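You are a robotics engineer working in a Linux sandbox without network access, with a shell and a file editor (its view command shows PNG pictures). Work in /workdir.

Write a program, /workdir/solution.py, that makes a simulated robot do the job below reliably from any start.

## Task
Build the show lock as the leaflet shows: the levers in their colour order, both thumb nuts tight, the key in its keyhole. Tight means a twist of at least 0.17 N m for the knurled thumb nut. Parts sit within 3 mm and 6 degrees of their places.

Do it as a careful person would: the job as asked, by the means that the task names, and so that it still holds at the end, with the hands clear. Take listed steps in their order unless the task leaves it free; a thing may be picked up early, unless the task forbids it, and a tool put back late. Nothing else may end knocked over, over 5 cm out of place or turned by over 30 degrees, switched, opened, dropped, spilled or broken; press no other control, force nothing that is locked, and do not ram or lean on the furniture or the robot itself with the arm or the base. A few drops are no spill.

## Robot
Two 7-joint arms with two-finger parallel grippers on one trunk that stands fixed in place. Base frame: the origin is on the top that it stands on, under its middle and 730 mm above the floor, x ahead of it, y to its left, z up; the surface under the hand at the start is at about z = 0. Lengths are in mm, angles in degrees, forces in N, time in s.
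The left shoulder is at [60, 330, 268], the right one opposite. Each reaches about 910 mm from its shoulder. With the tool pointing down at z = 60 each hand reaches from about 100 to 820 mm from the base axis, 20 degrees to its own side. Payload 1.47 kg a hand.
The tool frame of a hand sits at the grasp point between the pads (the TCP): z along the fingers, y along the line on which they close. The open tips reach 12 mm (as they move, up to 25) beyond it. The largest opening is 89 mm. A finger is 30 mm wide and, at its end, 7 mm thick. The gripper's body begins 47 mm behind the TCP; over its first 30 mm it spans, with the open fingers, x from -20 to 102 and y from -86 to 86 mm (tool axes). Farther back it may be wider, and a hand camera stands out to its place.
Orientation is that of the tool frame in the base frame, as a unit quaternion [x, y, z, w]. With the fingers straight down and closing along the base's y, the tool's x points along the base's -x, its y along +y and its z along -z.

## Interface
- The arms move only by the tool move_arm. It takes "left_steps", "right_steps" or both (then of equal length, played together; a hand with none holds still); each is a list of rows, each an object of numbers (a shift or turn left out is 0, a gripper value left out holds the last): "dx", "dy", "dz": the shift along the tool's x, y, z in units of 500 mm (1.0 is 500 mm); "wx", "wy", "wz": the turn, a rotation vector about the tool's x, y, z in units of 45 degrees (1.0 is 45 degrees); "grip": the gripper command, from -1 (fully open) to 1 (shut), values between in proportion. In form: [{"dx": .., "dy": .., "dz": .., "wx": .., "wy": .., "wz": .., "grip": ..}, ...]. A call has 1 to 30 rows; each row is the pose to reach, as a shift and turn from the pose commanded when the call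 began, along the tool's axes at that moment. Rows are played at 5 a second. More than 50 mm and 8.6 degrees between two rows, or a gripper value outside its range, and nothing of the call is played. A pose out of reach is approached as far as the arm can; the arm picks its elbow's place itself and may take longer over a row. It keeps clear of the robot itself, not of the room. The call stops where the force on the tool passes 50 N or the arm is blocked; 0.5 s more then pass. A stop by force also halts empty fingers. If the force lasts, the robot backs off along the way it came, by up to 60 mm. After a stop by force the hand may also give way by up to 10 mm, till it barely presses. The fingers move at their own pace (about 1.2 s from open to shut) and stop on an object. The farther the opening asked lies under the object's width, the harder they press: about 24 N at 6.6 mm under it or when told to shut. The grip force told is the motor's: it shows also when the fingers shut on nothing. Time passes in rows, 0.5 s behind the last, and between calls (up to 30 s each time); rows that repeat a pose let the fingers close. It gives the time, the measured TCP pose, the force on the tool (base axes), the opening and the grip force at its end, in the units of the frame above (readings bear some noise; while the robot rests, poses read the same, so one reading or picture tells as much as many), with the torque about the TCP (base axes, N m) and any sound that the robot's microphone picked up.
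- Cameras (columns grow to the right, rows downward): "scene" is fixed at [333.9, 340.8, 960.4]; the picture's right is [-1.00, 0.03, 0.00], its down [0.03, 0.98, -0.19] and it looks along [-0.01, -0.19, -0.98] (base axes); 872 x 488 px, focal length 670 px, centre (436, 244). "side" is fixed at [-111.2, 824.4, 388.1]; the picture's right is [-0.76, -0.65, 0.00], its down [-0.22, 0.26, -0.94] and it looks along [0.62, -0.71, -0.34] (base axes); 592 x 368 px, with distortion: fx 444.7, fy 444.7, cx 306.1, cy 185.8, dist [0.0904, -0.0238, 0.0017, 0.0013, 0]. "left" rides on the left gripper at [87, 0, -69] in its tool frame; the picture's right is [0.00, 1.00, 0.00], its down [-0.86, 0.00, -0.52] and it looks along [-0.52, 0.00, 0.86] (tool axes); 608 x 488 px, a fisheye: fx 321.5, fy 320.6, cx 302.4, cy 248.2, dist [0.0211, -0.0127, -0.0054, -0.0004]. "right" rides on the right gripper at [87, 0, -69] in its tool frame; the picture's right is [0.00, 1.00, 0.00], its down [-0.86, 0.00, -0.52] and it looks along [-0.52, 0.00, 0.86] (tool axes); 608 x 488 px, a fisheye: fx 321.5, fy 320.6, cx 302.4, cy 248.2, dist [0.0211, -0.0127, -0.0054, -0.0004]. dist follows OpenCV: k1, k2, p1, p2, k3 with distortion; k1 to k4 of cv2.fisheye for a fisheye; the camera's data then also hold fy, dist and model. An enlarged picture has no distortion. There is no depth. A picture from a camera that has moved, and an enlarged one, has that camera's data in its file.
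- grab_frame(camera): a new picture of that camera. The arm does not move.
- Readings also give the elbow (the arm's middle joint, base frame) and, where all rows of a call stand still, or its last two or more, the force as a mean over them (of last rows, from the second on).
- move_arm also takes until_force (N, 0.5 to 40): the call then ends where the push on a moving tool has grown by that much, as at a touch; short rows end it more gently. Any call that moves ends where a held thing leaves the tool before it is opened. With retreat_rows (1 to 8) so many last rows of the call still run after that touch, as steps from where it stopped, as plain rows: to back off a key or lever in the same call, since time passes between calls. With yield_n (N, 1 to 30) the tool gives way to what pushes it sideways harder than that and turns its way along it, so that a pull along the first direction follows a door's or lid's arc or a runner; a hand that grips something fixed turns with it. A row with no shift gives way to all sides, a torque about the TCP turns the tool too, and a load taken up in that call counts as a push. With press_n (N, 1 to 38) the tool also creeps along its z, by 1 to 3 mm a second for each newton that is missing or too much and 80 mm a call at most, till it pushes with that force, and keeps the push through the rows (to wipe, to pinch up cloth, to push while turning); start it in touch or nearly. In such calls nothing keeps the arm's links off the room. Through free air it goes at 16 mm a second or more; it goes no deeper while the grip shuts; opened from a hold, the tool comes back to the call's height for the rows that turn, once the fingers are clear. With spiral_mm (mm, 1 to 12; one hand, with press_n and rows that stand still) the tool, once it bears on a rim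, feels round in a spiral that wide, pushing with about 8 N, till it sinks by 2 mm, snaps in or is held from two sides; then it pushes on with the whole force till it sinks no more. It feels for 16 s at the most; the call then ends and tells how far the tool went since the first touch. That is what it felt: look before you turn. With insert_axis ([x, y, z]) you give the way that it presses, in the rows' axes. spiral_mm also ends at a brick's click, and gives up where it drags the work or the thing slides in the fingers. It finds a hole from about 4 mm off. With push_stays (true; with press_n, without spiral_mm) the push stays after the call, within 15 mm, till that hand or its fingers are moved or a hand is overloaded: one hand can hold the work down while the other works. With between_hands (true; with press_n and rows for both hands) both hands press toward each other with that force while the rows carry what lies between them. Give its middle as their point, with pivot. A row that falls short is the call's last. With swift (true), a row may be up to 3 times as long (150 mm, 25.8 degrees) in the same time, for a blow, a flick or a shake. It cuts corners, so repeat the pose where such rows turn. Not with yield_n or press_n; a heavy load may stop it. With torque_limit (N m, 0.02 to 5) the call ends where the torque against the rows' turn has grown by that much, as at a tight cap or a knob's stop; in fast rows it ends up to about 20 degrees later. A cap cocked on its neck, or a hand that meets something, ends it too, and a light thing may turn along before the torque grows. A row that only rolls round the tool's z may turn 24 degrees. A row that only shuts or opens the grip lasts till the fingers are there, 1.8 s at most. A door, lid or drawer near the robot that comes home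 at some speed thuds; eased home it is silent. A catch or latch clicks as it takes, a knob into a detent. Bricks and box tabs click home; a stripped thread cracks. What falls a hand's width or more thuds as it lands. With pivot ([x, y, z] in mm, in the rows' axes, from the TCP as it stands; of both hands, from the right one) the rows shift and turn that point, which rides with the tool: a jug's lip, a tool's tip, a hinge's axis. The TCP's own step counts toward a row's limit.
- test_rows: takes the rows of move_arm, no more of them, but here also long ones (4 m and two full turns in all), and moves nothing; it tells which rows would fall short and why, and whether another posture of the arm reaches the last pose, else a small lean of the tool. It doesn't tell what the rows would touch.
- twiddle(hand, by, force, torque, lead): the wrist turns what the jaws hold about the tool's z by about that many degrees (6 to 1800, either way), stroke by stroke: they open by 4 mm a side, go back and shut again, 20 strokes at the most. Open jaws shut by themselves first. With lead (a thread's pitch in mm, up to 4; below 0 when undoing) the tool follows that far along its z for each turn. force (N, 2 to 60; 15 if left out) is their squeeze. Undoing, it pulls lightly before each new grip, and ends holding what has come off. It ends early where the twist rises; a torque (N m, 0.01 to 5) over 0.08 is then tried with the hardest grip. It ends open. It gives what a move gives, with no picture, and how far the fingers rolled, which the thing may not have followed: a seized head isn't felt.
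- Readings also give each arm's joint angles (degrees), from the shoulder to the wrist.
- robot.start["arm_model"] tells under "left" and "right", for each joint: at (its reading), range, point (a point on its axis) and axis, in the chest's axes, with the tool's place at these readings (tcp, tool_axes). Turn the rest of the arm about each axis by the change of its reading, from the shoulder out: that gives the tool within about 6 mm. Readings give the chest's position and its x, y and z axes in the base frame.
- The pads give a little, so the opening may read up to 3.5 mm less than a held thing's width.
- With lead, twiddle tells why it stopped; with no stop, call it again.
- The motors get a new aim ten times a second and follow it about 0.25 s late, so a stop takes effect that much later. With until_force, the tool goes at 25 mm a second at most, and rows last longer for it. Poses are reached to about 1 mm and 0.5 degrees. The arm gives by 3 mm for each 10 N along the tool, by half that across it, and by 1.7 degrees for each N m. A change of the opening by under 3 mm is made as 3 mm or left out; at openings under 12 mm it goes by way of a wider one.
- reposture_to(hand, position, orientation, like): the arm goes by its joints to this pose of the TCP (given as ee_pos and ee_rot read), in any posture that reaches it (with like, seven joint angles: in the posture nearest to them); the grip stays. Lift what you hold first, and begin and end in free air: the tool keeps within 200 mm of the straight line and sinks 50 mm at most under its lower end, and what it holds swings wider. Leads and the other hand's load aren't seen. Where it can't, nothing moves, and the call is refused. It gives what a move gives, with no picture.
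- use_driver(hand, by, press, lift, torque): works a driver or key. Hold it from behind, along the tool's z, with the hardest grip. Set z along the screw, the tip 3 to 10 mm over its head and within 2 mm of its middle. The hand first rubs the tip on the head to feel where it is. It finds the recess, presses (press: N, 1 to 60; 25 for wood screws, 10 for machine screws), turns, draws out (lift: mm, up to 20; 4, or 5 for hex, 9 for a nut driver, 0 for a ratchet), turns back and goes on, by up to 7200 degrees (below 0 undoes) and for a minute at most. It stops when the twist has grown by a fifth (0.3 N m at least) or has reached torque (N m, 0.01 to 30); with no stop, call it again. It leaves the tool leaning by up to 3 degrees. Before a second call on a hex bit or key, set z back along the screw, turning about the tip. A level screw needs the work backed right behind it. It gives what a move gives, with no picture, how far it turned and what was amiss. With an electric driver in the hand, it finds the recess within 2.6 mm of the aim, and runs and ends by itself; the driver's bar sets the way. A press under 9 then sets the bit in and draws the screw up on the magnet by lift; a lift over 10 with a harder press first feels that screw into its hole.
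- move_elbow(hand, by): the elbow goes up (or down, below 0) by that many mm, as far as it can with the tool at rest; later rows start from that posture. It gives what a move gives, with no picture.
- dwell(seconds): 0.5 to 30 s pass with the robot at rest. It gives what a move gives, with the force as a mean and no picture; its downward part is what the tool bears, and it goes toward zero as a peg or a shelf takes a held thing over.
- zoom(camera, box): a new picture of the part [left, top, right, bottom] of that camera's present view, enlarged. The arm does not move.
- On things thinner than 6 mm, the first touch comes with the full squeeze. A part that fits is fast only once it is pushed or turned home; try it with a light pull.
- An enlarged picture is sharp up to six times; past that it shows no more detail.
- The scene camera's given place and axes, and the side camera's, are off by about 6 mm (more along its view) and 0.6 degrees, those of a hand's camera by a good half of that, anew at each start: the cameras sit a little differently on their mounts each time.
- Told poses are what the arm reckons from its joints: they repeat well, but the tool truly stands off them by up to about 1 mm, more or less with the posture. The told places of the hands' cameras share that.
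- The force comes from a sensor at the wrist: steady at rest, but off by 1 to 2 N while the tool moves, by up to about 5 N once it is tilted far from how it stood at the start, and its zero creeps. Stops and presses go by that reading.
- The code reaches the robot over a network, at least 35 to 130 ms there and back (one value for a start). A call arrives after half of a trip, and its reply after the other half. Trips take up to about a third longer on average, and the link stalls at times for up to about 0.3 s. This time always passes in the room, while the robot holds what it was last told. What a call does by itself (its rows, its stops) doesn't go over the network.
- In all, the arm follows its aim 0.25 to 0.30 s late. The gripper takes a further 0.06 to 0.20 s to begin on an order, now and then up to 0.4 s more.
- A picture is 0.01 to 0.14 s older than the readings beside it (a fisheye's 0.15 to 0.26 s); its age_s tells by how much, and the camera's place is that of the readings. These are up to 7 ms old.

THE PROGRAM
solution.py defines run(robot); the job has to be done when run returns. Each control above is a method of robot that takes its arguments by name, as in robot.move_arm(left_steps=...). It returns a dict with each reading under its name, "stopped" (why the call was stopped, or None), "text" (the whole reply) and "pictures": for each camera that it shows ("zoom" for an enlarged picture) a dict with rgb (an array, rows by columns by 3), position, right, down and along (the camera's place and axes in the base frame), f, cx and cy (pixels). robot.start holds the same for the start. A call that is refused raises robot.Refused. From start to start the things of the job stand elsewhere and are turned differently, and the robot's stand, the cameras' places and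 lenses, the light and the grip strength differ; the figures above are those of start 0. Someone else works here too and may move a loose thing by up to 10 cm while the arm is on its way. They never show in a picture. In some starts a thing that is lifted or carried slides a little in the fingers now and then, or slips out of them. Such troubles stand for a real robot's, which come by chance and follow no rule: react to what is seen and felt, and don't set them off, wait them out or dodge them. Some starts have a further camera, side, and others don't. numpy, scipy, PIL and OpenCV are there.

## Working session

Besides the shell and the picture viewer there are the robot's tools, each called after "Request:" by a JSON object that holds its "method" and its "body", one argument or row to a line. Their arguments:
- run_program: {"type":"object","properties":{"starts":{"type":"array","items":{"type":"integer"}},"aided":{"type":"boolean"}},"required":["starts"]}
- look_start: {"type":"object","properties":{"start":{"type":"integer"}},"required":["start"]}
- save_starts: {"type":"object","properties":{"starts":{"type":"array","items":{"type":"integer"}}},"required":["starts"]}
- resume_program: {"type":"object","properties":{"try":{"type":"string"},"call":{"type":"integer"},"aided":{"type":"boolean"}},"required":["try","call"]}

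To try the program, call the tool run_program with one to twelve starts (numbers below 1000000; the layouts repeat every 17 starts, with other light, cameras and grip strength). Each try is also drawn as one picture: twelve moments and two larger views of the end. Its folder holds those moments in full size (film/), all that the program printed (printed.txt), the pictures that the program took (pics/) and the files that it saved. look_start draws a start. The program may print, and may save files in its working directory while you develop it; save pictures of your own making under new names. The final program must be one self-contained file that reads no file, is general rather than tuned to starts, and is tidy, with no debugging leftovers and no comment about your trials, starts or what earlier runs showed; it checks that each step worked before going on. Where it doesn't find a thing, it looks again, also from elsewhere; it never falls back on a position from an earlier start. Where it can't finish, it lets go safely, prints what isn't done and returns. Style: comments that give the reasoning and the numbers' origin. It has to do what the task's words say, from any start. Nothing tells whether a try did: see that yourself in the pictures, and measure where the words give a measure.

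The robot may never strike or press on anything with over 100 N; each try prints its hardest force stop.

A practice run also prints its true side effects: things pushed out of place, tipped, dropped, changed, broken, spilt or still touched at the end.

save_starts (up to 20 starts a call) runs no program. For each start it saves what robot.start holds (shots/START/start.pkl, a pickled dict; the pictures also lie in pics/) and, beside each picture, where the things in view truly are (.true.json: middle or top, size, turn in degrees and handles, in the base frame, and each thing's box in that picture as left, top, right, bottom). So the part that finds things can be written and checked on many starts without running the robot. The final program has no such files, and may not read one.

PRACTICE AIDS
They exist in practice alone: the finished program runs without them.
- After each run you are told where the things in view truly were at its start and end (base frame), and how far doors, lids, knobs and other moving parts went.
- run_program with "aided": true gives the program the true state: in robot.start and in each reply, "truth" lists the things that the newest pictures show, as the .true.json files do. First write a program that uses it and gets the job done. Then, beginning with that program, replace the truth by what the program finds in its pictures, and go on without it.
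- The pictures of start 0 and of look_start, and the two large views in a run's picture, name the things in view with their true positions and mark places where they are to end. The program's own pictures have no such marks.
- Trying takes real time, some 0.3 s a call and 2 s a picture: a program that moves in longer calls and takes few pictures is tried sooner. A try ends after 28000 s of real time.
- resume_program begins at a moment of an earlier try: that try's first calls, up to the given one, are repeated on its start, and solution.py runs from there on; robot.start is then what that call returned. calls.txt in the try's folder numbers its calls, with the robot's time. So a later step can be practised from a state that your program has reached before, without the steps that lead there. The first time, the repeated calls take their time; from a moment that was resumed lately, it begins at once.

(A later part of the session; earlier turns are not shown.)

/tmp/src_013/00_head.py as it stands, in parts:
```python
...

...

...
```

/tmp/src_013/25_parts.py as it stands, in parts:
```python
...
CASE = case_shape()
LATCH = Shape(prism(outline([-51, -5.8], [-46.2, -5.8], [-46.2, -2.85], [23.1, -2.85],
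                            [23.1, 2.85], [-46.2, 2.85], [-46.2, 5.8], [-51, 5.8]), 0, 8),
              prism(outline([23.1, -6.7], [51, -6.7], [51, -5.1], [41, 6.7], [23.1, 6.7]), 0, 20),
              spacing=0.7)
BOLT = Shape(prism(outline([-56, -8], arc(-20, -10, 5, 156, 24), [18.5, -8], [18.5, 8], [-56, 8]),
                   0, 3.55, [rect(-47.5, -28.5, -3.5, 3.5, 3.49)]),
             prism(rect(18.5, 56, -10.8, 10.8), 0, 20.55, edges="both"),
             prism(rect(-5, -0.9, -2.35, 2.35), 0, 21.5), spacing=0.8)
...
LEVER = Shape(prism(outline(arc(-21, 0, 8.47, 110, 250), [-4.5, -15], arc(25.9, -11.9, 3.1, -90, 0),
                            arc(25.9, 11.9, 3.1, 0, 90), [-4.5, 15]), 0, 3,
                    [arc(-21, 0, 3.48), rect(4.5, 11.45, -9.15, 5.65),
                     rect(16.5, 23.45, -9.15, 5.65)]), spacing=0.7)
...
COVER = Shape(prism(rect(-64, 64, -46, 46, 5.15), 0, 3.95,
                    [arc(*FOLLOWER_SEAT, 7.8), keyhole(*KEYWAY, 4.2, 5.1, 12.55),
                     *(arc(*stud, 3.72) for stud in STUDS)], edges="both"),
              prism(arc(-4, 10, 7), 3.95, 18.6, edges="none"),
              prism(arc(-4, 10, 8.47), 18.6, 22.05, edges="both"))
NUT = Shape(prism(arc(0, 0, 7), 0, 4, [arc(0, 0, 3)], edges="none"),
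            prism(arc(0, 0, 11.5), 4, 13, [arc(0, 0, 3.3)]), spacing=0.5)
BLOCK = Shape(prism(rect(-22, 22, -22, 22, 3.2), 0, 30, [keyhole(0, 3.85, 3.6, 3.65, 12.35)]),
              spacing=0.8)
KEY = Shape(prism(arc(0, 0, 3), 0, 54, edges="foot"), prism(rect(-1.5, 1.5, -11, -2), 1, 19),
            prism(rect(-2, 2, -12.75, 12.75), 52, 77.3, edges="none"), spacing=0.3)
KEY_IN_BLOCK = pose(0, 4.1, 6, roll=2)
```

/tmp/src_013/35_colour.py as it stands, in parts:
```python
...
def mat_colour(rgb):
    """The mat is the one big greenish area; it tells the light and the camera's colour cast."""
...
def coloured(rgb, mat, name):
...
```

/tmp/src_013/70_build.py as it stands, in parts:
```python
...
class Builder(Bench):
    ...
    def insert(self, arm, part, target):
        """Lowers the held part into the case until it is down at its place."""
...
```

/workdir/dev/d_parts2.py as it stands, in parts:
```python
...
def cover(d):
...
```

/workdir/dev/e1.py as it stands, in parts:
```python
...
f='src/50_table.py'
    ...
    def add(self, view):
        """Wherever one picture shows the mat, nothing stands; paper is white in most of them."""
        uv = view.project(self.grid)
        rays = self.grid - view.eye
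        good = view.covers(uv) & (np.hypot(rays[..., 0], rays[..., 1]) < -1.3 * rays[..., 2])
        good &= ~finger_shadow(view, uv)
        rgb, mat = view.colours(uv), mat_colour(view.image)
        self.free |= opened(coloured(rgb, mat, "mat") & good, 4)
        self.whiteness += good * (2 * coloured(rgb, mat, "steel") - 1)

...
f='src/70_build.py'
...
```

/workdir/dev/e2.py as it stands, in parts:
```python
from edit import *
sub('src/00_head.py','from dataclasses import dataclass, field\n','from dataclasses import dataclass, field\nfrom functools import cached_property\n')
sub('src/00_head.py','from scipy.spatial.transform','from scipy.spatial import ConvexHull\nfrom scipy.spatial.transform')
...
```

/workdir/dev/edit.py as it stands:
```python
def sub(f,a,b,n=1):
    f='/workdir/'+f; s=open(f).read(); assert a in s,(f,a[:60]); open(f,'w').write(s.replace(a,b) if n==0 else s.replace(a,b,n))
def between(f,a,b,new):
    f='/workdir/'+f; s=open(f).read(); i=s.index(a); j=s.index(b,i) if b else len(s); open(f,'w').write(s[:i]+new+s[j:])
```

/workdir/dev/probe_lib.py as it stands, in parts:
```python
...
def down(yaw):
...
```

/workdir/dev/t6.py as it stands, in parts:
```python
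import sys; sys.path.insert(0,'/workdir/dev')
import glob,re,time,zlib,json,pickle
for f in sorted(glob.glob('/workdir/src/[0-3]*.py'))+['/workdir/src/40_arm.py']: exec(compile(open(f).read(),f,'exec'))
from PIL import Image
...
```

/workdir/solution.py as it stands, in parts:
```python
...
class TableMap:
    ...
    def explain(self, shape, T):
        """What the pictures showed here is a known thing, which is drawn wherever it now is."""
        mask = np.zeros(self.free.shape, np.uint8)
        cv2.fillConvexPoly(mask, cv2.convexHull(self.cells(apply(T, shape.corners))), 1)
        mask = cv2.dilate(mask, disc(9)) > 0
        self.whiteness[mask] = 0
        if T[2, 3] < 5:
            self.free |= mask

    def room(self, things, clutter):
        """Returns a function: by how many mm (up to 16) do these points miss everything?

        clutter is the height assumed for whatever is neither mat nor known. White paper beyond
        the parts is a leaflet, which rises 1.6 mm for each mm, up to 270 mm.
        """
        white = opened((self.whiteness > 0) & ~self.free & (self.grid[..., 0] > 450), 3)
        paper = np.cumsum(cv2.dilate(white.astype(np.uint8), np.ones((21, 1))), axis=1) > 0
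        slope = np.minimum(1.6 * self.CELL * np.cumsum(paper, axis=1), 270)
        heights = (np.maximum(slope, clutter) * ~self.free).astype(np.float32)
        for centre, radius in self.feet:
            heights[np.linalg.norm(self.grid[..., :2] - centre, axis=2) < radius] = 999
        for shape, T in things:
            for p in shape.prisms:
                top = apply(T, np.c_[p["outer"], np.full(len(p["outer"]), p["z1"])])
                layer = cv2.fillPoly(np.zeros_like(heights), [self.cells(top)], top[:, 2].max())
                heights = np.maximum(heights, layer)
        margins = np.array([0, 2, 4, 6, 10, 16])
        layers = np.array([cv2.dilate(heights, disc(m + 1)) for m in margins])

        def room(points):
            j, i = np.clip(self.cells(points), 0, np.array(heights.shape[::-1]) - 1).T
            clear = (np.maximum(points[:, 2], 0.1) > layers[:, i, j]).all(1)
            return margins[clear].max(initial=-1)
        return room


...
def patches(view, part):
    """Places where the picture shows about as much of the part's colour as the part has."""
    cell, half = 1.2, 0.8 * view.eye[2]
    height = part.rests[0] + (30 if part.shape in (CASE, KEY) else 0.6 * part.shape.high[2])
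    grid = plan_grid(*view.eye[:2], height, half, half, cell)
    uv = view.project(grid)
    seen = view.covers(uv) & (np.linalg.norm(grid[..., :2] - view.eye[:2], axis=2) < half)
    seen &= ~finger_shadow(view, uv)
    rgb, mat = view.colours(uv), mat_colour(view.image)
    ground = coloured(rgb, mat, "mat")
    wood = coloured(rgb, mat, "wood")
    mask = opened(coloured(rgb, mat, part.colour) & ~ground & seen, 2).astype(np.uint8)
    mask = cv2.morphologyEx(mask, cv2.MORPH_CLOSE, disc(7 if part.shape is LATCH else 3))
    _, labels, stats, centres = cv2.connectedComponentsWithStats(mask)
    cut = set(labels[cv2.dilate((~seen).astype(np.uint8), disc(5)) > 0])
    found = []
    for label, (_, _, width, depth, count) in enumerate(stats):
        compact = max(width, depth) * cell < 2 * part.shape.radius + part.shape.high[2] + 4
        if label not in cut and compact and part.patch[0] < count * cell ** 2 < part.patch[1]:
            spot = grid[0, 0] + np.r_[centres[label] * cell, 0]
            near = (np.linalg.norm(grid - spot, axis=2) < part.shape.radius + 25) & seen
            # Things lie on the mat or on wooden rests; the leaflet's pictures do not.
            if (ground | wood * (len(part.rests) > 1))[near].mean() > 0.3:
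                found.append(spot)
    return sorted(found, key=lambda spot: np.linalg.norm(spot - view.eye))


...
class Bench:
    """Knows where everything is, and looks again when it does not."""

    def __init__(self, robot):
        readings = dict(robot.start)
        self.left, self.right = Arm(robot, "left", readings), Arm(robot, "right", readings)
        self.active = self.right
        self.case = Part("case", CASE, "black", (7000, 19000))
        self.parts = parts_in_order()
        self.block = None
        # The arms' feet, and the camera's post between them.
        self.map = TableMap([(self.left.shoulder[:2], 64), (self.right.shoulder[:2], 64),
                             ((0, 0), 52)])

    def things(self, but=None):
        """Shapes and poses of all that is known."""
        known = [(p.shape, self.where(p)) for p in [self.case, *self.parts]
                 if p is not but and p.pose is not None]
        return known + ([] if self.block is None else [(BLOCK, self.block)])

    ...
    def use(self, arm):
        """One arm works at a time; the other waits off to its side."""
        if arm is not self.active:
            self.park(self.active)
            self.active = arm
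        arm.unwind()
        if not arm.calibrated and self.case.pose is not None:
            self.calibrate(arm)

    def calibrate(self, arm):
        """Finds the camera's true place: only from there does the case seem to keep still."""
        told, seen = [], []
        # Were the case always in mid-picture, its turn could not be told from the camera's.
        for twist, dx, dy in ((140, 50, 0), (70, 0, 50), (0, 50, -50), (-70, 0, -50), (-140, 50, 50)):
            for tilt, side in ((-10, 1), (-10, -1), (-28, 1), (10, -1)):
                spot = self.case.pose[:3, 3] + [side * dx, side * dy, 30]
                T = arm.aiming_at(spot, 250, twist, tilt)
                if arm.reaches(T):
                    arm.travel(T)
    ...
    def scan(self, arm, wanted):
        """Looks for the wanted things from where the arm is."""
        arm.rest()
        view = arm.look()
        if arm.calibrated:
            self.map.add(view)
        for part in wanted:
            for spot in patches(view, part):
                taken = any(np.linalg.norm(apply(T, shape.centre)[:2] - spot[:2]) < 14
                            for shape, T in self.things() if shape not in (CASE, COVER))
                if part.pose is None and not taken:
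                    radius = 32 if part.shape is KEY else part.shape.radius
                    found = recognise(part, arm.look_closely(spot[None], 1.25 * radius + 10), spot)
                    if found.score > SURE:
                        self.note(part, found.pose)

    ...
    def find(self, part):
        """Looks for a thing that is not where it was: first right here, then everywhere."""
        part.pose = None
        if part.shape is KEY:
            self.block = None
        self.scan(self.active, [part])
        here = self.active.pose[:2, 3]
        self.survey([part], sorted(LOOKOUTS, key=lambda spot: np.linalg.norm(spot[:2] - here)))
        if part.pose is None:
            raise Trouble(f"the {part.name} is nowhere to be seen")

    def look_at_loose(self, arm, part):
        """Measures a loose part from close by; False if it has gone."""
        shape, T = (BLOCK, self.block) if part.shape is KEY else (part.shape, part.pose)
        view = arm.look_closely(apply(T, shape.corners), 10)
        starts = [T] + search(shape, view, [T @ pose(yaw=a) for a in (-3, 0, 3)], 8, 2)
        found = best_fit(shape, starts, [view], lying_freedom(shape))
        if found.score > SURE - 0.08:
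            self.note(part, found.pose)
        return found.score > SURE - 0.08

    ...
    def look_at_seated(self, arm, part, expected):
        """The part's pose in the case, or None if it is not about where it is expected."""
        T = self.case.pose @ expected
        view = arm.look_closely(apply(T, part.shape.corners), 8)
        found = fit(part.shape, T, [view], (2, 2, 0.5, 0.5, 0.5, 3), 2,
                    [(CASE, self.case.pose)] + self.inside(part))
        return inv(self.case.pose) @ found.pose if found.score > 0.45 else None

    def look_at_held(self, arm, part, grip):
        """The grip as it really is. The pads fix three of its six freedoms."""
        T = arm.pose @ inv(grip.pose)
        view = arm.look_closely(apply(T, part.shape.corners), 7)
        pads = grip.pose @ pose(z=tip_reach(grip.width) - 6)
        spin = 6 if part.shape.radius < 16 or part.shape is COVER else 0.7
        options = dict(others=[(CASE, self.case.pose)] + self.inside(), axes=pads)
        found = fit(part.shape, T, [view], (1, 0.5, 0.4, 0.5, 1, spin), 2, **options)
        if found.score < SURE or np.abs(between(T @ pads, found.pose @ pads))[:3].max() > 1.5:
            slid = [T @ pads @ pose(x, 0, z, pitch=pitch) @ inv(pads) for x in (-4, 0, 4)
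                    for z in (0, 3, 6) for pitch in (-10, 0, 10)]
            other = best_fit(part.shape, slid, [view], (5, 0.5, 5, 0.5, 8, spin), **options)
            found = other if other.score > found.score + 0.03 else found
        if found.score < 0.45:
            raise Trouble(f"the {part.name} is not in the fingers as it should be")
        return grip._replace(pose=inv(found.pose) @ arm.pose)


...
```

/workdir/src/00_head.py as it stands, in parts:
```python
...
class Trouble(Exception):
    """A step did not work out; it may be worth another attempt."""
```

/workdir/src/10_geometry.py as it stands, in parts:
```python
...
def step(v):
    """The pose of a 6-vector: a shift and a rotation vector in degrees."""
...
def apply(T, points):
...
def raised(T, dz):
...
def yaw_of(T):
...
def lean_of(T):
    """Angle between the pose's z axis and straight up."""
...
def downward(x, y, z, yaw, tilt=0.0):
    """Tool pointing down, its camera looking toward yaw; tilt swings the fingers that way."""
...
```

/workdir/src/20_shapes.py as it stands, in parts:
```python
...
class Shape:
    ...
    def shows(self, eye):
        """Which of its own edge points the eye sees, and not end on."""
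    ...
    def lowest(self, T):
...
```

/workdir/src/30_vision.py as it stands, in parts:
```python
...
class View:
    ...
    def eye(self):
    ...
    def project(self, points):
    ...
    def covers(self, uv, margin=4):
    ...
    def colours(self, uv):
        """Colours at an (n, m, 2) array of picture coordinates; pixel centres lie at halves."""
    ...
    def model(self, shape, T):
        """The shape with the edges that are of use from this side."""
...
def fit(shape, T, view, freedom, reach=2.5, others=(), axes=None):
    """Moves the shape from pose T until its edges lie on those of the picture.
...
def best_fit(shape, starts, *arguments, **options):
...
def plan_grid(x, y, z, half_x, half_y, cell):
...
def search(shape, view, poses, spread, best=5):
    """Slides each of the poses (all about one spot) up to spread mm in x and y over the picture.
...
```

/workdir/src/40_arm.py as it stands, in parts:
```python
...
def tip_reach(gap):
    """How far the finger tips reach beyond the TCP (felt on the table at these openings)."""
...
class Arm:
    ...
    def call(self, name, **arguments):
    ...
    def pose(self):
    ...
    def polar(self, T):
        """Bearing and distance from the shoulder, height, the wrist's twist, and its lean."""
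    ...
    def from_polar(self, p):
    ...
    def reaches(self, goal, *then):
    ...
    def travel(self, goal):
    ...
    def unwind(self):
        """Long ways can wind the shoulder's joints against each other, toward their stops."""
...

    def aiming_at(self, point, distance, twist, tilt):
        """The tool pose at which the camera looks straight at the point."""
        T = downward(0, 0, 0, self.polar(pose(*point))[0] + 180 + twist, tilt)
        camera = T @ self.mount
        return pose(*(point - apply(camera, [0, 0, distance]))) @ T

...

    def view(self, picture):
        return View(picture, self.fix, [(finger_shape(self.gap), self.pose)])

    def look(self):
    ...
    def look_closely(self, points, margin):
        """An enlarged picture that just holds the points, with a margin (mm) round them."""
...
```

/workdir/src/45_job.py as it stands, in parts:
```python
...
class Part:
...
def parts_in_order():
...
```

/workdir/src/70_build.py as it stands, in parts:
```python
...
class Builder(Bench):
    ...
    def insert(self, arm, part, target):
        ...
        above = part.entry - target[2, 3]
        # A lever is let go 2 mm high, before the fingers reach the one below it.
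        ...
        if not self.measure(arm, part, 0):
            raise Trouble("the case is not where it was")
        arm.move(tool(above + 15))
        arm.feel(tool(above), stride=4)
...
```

```bash
cd /workdir; cat > src/50_table.py <<'EOF'
# ---------------------------------------------------------------------------------------
# The table from above: where the hand has room, and where a part may be
# ---------------------------------------------------------------------------------------

def disc(size):
    return cv2.getStructuringElement(cv2.MORPH_ELLIPSE, (int(size), int(size)))


def opened(mask, size):
    return cv2.morphologyEx(mask.astype(np.uint8), cv2.MORPH_OPEN, np.ones((size, size))) > 0


def finger_shadow(view, uv):
    """Which of these picture coordinates the fingers cover."""
    mask = np.zeros(view.image.shape[:2], np.uint8)
    for shape, T in view.blockers:
        for side in (shape.corners[:, 1] > 0, shape.corners[:, 1] < 0):
            corners = view.project(apply(T, shape.corners[side])).astype(np.int32)
            cv2.fillConvexPoly(mask, cv2.convexHull(corners), 1)
    return cv2.remap(cv2.dilate(mask, disc(9)), uv.astype(np.float32), None, cv2.INTER_NEAREST) > 0


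class TableMap:
    CELL = 2.0

    def __init__(self, feet):
        self.grid = plan_grid(330, 150, 0, 430, 610, self.CELL)
        self.free = np.zeros(self.grid.shape[:2], bool)
        self.whiteness = np.zeros(self.free.shape, np.int16)
        self.feet = feet

    def add(self, view):
        """Wherever one picture shows the mat, nothing stands; paper is white in most of them."""
        uv = view.project(self.grid)
        rays = self.grid - view.eye
        good = view.covers(uv) & (np.hypot(rays[..., 0], rays[..., 1]) < -1.3 * rays[..., 2])
        good &= ~finger_shadow(view, uv)
        rgb, mat = view.colours(uv), mat_colour(view.image)
        self.free |= opened(coloured(rgb, mat, "mat") & good, 4)
        self.whiteness += good * (2 * coloured(rgb, mat, "steel") - 1)

    def cells(self, points):
        return np.round((points[..., :2] - self.grid[0, 0, :2]) / self.CELL).astype(np.int32)

    def explain(self, shape, T):
        """What the pictures showed here is a known thing, which is drawn wherever it now is."""
        mask = np.zeros(self.free.shape, np.uint8)
        cv2.fillConvexPoly(mask, cv2.convexHull(self.cells(apply(T, shape.corners))), 1)
        mask = cv2.dilate(mask, disc(9)) > 0
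        self.whiteness[mask] = 0
        if shape.lowest(T) < 5:
            self.free |= mask

    def room(self, things, clutter):
        """Returns a function: by how many mm (up to 16) do these points miss everything?

        clutter is the height assumed for whatever is neither mat nor known. White paper beyond
        the parts is a leaflet, which rises 1.6 mm for each mm, up to 270 mm.
        """
        white = opened((self.whiteness > 0) & ~self.free & (self.grid[..., 0] > 450), 3)
        paper = np.cumsum(cv2.dilate(white.astype(np.uint8), np.ones((21, 1))), axis=1) > 0
        slope = np.minimum(1.6 * self.CELL * np.cumsum(paper, axis=1), 270)
        heights = (np.maximum(slope, clutter) * ~self.free).astype(np.float32)
        for centre, radius in self.feet:
            heights[np.linalg.norm(self.grid[..., :2] - centre, axis=2) < radius] = 999
        for shape, T in things:
            for prism, block in zip(shape.prisms, shape.blocks):
                corners = apply(T, block)
                cells = self.cells(corners)
                upright = lean_of(T @ prism.frame) < 10
                line = cells[len(cells) // 2:] if upright else cv2.convexHull(cells)
                layer = cv2.fillPoly(np.zeros_like(heights), [line], corners[:, 2].max())
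                heights = np.maximum(heights, layer)
        margins = np.array([0, 2, 4, 6, 10, 16])
        layers = np.array([cv2.dilate(heights, disc(m + 1)) for m in margins])

        def room(points):
            j, i = np.clip(self.cells(points), 0, np.array(heights.shape[::-1]) - 1).T
            # Finger tips may just graze what they stand over; the arm gives that much.
            return margins[(points[:, 2] + 0.5 > layers[:, i, j]).all(1)].max(initial=-1)
        return room


def colour_mark(shape):
    """The point of an upright shape that the middle of its patch of colour shows."""
    return {CASE: (0, 0, 30), BLOCK: (0, 0, 30), COVER: (-4, 10, 16), LATCH: (10, 0, 12),
            BOLT: (6, 0, 12)}.get(shape, (0, 0, 0.6 * shape.high[2]))


def patches(view, part):
    """Places where the picture shows about as much of the part's colour as the part has."""
    cell, half = 1.2, 0.8 * view.eye[2]
    grid = plan_grid(*view.eye[:2], part.rests[0] + colour_mark(part.shape)[2], half, half, cell)
    uv = view.project(grid)
    seen = view.covers(uv) & (np.linalg.norm(grid[..., :2] - view.eye[:2], axis=2) < half)
    seen &= ~finger_shadow(view, uv)
    rgb, mat = view.colours(uv), mat_colour(view.image)
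    ground = coloured(rgb, mat, "mat")
    wood = coloured(rgb, mat, "wood")
    mask = opened(coloured(rgb, mat, part.colour) & ~ground & seen, 2).astype(np.uint8)
    mask = cv2.morphologyEx(mask, cv2.MORPH_CLOSE, disc(7 if part.shape is LATCH else 3))
    _, labels, stats, centres = cv2.connectedComponentsWithStats(mask)
    cut = set(labels[cv2.dilate((~seen).astype(np.uint8), disc(5)) > 0])
    found = []
    for label, (_, _, width, depth, count) in enumerate(stats):
        compact = max(width, depth) * cell < 2 * part.shape.radius + part.shape.high[2] + 4
        if label not in cut and compact and part.patch[0] < count * cell ** 2 < part.patch[1]:
            spot = grid[0, 0] + np.r_[centres[label] * cell, 0]
            near = (np.linalg.norm(grid - spot, axis=2) < part.shape.radius + 25) & seen
            # Things lie on the mat or on wooden rests; the leaflet's pictures do not.
            if (ground | wood * (len(part.rests) > 1))[near].mean() > 0.3:
                found.append(spot)
    return sorted(found, key=lambda spot: np.linalg.norm(spot - view.eye))


def yaws_for(part):
    """Turns so close together that the part's ends move by less than 3 mm between them."""
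    return np.arange(0, part.period or 1, np.clip(150 / part.shape.radius, 2.5, 10))


def recognise(part, view, spot):
    """Tries the part upright, at every turn and resting height, about the spot of its colour."""
    shape, mark, ray = part.shape, colour_mark(part.shape), spot - view.eye
    fits = []
    for rest in part.rests:
        # The cover may have slid half off its rest.
        leans = [(12, 0), (-12, 0), (0, 14), (0, -14)] if rest == 9 else [(0, 0)]
        at = pose(*(view.eye + ray * (rest + mark[2] - view.eye[2]) / ray[2]))
        poses = [at @ pose(0, 0, 0, yaw, *lean) @ inv(pose(*mark))
                 for yaw in yaws_for(part) for lean in leans]
        starts = search(shape, view, poses, 6 + 0.15 * shape.radius, 4)
        fits.append(best_fit(shape, starts, view, lying_freedom(shape)))
    return max(fits, key=lambda f: f.score)


def lying_freedom(shape):
    """A thing at rest may have shifted and turned, but hardly risen or tipped."""
    if shape is COVER:
        return 9, 9, 9, 9, 9, 9
    return 9, 9, (5 if shape is CASE else 0.5), 0.3, 0.3, 9


EOF
cat > src/60_bench.py <<'EOF'
# ---------------------------------------------------------------------------------------
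# Finding things
# ---------------------------------------------------------------------------------------

# Spots that the left camera looks down on, with the wrist's twist. The first six cover the
# table; the others show it again from other sides.
LOOKOUTS = [(300, 180, 135), (270, 400, 135), (470, 370, 135), (470, 140, 135), (430, -70, 90),
            (250, -40, 135), (250, 130, -120), (350, -120, -90), (430, 120, -120),
            (420, 330, -120), (290, 340, -120), (330, 230, 90)]
SURE = 0.68    # wrong shapes and wrong turns score under 0.6, right ones over 0.75
LIKELY = 0.55  # enough for a thing that is expected just there


class Bench:
    """Knows where everything is, and looks again when it does not."""

    def __init__(self, robot):
        readings = dict(robot.start)
        self.left, self.right = Arm(robot, "left", readings), Arm(robot, "right", readings)
        self.active = self.right
        self.case = Part("case", CASE, "black", (7000, 19000))
        self.block = Part("key's block", BLOCK, "wood", (1200, 3800))
        self.parts = parts_in_order()
        self.key = self.parts[-1]
        self.ribs = {}
        self.held = None  # the grip on the part in the active hand
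        # The arms' feet, and the camera's post between them.
        self.map = TableMap([(self.left.shoulder[:2], 64), (self.right.shoulder[:2], 64),
                             ((0, 0), 52)])

    # --- what is known

    def where(self, part):
        return self.case.pose @ part.pose if part.seated else part.pose

    def things(self, but=None):
        """Shapes and poses of all that is known."""
        return [(p.shape, self.where(p)) for p in [self.case, self.block, *self.parts]
                if p is not but and p.pose is not None]

    def inside(self, but=None):
        """What is in the case and hides edges there; the cover is clear."""
        return [(p.shape, self.where(p)) for p in self.parts
                if p.seated and p is not but and p.shape is not COVER]

    def note(self, part, T):
        part.pose, part.last_seen = T, apply(T, part.shape.centre)
        if part.shape is LEVER and abs(T[2, 3] - 18) < 1 and lean_of(T) < 2:
            self.ribs[part] = raised(T, -T[2, 3])

    # --- the arms

    def park(self, arm):
        twist = np.clip(arm.polar(arm.pose)[3], -130, 130)
        arm.travel(arm.from_polar([55 if arm is self.left else -25, 400, 330, twist, 0, 0, 0]))

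    def use(self, arm):
        """One arm works at a time; the other waits off to its side."""
        if arm is not self.active:
            self.park(self.active)
            self.active = arm
        if not self.held:
            arm.unwind()
        if not arm.calibrated and self.case.pose is not None:
            self.calibrate(arm)

    def calibrate(self, arm):
        """Finds the camera's true place: only from there does the case seem to keep still."""
        told, seen = [], []
        # Were the case always in mid-picture, its turn could not be told from the camera's.
        for twist, dx, dy in ((140, 50, 0), (70, 0, 50), (0, 50, -50), (-70, 0, -50), (-140, 50, 50)):
            spots = [(self.case.pose[:3, 3] + [side * dx, side * dy, 30], 250, twist, tilt)
                     for tilt, side in ((-10, 1), (-10, -1), (-28, 1), (10, -1))]
            if any(arm.aim(*spot) for spot in spots):
                view = arm.look_closely(apply(self.case.pose, CASE.corners), 14)
                start = search(CASE, view, [self.case.pose @ pose(yaw=a) for a in (-2, 0, 2)], 20)[0]
                found = self.fit_case([raised(start, dz) for dz in range(-8, 9, 2)], view,
                                      (20, 20, 20, 2, 2, 5))
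                if found.score > SURE:
                    told.append(view.told)
                    seen.append(inv(view.pose) @ found.pose)

        def misfit(v):
            # A degree counts as 2 mm. The last terms: the case stands on the table, and the
            # camera is within some 4 mm and 0.4 degrees of its told place.
            fix, case = step(v[:6]), self.case.pose @ step(v[6:])
            return np.concatenate([between(case, T @ fix @ S) * [1, 1, 1, 2, 2, 2]
                                   for T, S in zip(told, seen)]
                                  + [[0.3 * case[2, 3]], 0.04 * v[:3], 0.4 * v[3:6]])

        solved = least_squares(misfit, np.zeros(12))
        if len(told) < 3 or np.abs(solved.fun).max() > 1.5:
            raise CaseMoved(f"the {arm.side} camera could not be calibrated on the case")
        arm.fix, arm.calibrated = step(solved.x[:6]), True
        self.note(self.case, self.case.pose @ step(solved.x[6:]))

    # --- searching

    def scan(self, arm, wanted):
        """Looks for the wanted things from where the arm is."""
        view = arm.look()
        if arm.calibrated:
            self.map.add(view)
        for part in wanted:
            for spot in patches(view, part):
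                taken = any(np.linalg.norm(apply(T, shape.centre)[:2] - spot[:2]) < 14
                            for shape, T in self.things() if shape not in (CASE, COVER))
                if part.pose is None and not taken:
                    close = arm.look_closely(spot[None], 1.25 * part.shape.radius + 10)
                    found = recognise(part, close, spot)
                    if found.score > SURE:
                        self.note(part, found.pose)

    def survey(self, wanted, lookouts, at_least=0):
        for n, (x, y, twist) in enumerate(lookouts):
            missing = [p for p in wanted if p.pose is None]
            if not missing and n >= at_least:
                break
            self.use(self.left)
            if self.left.aim(np.array([x, y, 0.0]), 380, twist, -28):
                self.scan(self.left, missing)
        for shape, T in self.things():
            self.map.explain(shape, T)

    def look_round(self, arm, point, distance):
        """Takes the camera to one side of the point after another."""
        for twist in sorted((130, 45, -45, -130), key=lambda t: abs(t - arm.polar(arm.pose)[3])):
            if any(arm.aim(point, distance, twist, tilt) for tilt in (-20, 0, -35)):
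                yield

    def find(self, part):
        """Looks for a thing that is not where it was: first about there, then everywhere."""
        if part is self.key:
            return self.find_key()
        part.pose = None
        last = self.active.pose[:3, 3] if part.last_seen is None else part.last_seen
        for _ in self.look_round(self.active, last * [1, 1, 0], 300):
            self.scan(self.active, [part])
            if part.pose is not None:
                break
        self.survey([part], sorted(LOOKOUTS, key=lambda spot: np.linalg.norm(spot[:2] - last[:2])))
        if part.pose is None:
            raise Trouble(f"the {part.name} is nowhere to be seen")

    def find_key(self):
        if self.block.pose is None:
            self.find(self.block)
        for _ in self.look_round(self.active, apply(self.block.pose, KEY.centre), 230):
            if self.look_at_key(self.active):
                return
        self.block.pose = None
        raise Trouble("the key is not in its block")

    # --- measuring

    def look_at_key(self, arm):
        """Measures the key in its block, which shows its turn better than it does itself."""
        corners = np.vstack([BLOCK.corners, apply(KEY_IN_BLOCK, KEY.corners)])
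        view = arm.look_closely(apply(self.block.pose, corners), 8)
        if not self.measure_loose(self.block, view):
            return False
        T = self.block.pose @ KEY_IN_BLOCK
        found = fit(view.model(KEY, T), T, view, (1, 1, 1, 2, 2, 5), 2.5, [(BLOCK, self.block.pose)])
        if found.score > LIKELY:
            self.note(self.key, T)
        return found.score > LIKELY

    def look_at_loose(self, arm, part):
        """Measures a loose part from close by; False if it has gone."""
        if part is self.key:
            return self.look_at_key(arm)
        return self.measure_loose(part, arm.look_closely(apply(part.pose, part.shape.corners), 10))

    def measure_loose(self, part, view):
        T, shape = part.pose, view.model(part.shape, part.pose)
        middle = pose(*apply(T, shape.centre))
        turned = [middle @ pose(yaw=a) @ inv(middle) @ T for a in (-3, 0, 3)]
        found = best_fit(shape, [T] + search(shape, view, turned, 8, 2), view,
                         lying_freedom(part.shape), 2.5, [(CASE, self.case.pose)] + self.inside())
        if found.score > LIKELY + 0.05:
            self.note(part, found.pose)
        return found.score > LIKELY + 0.05

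    def fit_case(self, starts, view, freedom, held=()):
        # The cover's own edges would be taken for those of the walls below it.
        contents = [(p.shape, starts[0] @ p.pose) for p in self.parts if p.seated]
        return best_fit(CASE, starts, view, freedom, 2, contents + list(held))

    def look_at_case(self, arm, held=()):
        """Measures the case with this arm's camera, from where the arm is."""
        view, freedom = arm.look(), (3, 3, 1, 0.3, 0.3, 2)
        T = pose(*self.case.pose[:2, 3], 0, yaw_of(self.case.pose))
        found = self.fit_case([raised(T, dz) for dz in (0, -1, 1)], view, freedom, held)
        if found.score < SURE:
            starts = search(CASE, view, [T @ pose(yaw=a) for a in range(-8, 9, 2)], 15, 3)
            found = self.fit_case([found.pose] + starts, view, freedom, held)
        if found.score < LIKELY:
            raise CaseMoved("the case is not where it was")
        self.note(self.case, found.pose)

    def look_at_seated(self, arm, part):
        """The part's pose in the case, or None if it is not about where it is expected."""
        T = self.where(part)
        view = arm.look_closely(apply(T, part.shape.corners), 8)
        shape = view.model(part.shape, T)
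        # A nut can only be higher or lower on its stud; the others were felt to be down.
        freedom = {NUT: (0.3, 0.3, 4, 0.5, 0.5, 1), KEY: (1, 1, 1, 3, 3, 3)}.get(
            part.shape, (2, 2, 0.5, 0.5, 0.5, 3))
        options = view, freedom, 2, [(CASE, self.case.pose)] + self.inside(part)
        found = fit(shape, T, *options)
        if found.score < SURE:
            starts = search(shape, view, [T @ pose(yaw=a) for a in range(-12, 13, 3)], 8, 3)
            found = best_fit(shape, [found.pose] + starts, *options)
        return inv(self.case.pose) @ found.pose if found.score > LIKELY else None

    def look_at_held(self, arm, part, lifted=True):
        """The grip as it really is; the pads fix three of its six freedoms.

        One picture hardly tells x from z. Before the lift z is known, as the part still lies
        there; after it, what changes is that the part sinks or swings.
        """
        grip = self.held
        T = arm.pose @ inv(grip.pose)
        view = arm.look_closely(apply(T, part.shape.corners), 7)
        shape, pads = view.model(part.shape, T), grip.pose @ pose(z=tip_reach(grip.width) - 6)
        spin = 6 if part.shape.radius < 20 or part.shape is COVER else 0.7
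        freedom = (0.4, 0.4, 2, 0.5, 1.5, spin) if lifted else (2, 0.5, 0.3, 0.7, 0.5, spin)
        options = dict(others=[(CASE, self.case.pose)] + self.inside(), axes=pads)
        found = fit(shape, T, view, freedom, 2, **options)
        if found.score < SURE or np.abs(between(T @ pads, found.pose @ pads))[:3].max() > 1.5:
            slid = [T @ pads @ pose(x, 0, z, pitch=pitch) @ inv(pads)
                    for x, z, pitch in product((-3, 0, 3), (0, 3, 6), (-20, -10, 0, 10, 20))]
            other = best_fit(shape, slid, view, (2, 0.5, 5, 0.5, 8, spin), **options)
            found = other if other.score > found.score + 0.05 else found
        if found.score < 0.45:
            raise Trouble(f"the {part.name} is not in the fingers as it should be")
        return grip._replace(pose=inv(found.pose) @ arm.pose)


EOF
python3 - <<'EOF'
import sys; sys.path.insert(0,'/workdir/dev')
from edit import *
sub('src/00_head.py','''another attempt."""

''','''another attempt."""


class CaseMoved(Trouble):
    """The case has to be found again before anything else is tried."""

''')
between('src/40_arm.py','    def aiming_at(','    def view(self','''    def aim(self, point, distance, twist, tilt):
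        """Takes the camera to where it looks straight at the point; False if it cannot."""
        T = downward(0, 0, 0, self.polar(pose(*point))[0] + 180 + twist, tilt)
        T = pose(*(point - apply(T @ self.mount, [0, 0, distance]))) @ T
        if not self.reaches(T):
            return False
        self.travel(T)
        self.rest()
        return True

    def rest(self):
        """A picture is up to 0.26 s older than its pose, so the arm has to stand still first."""
        self.call("dwell", seconds=0.5)

''')
EOF
```

```text
(no output)
```

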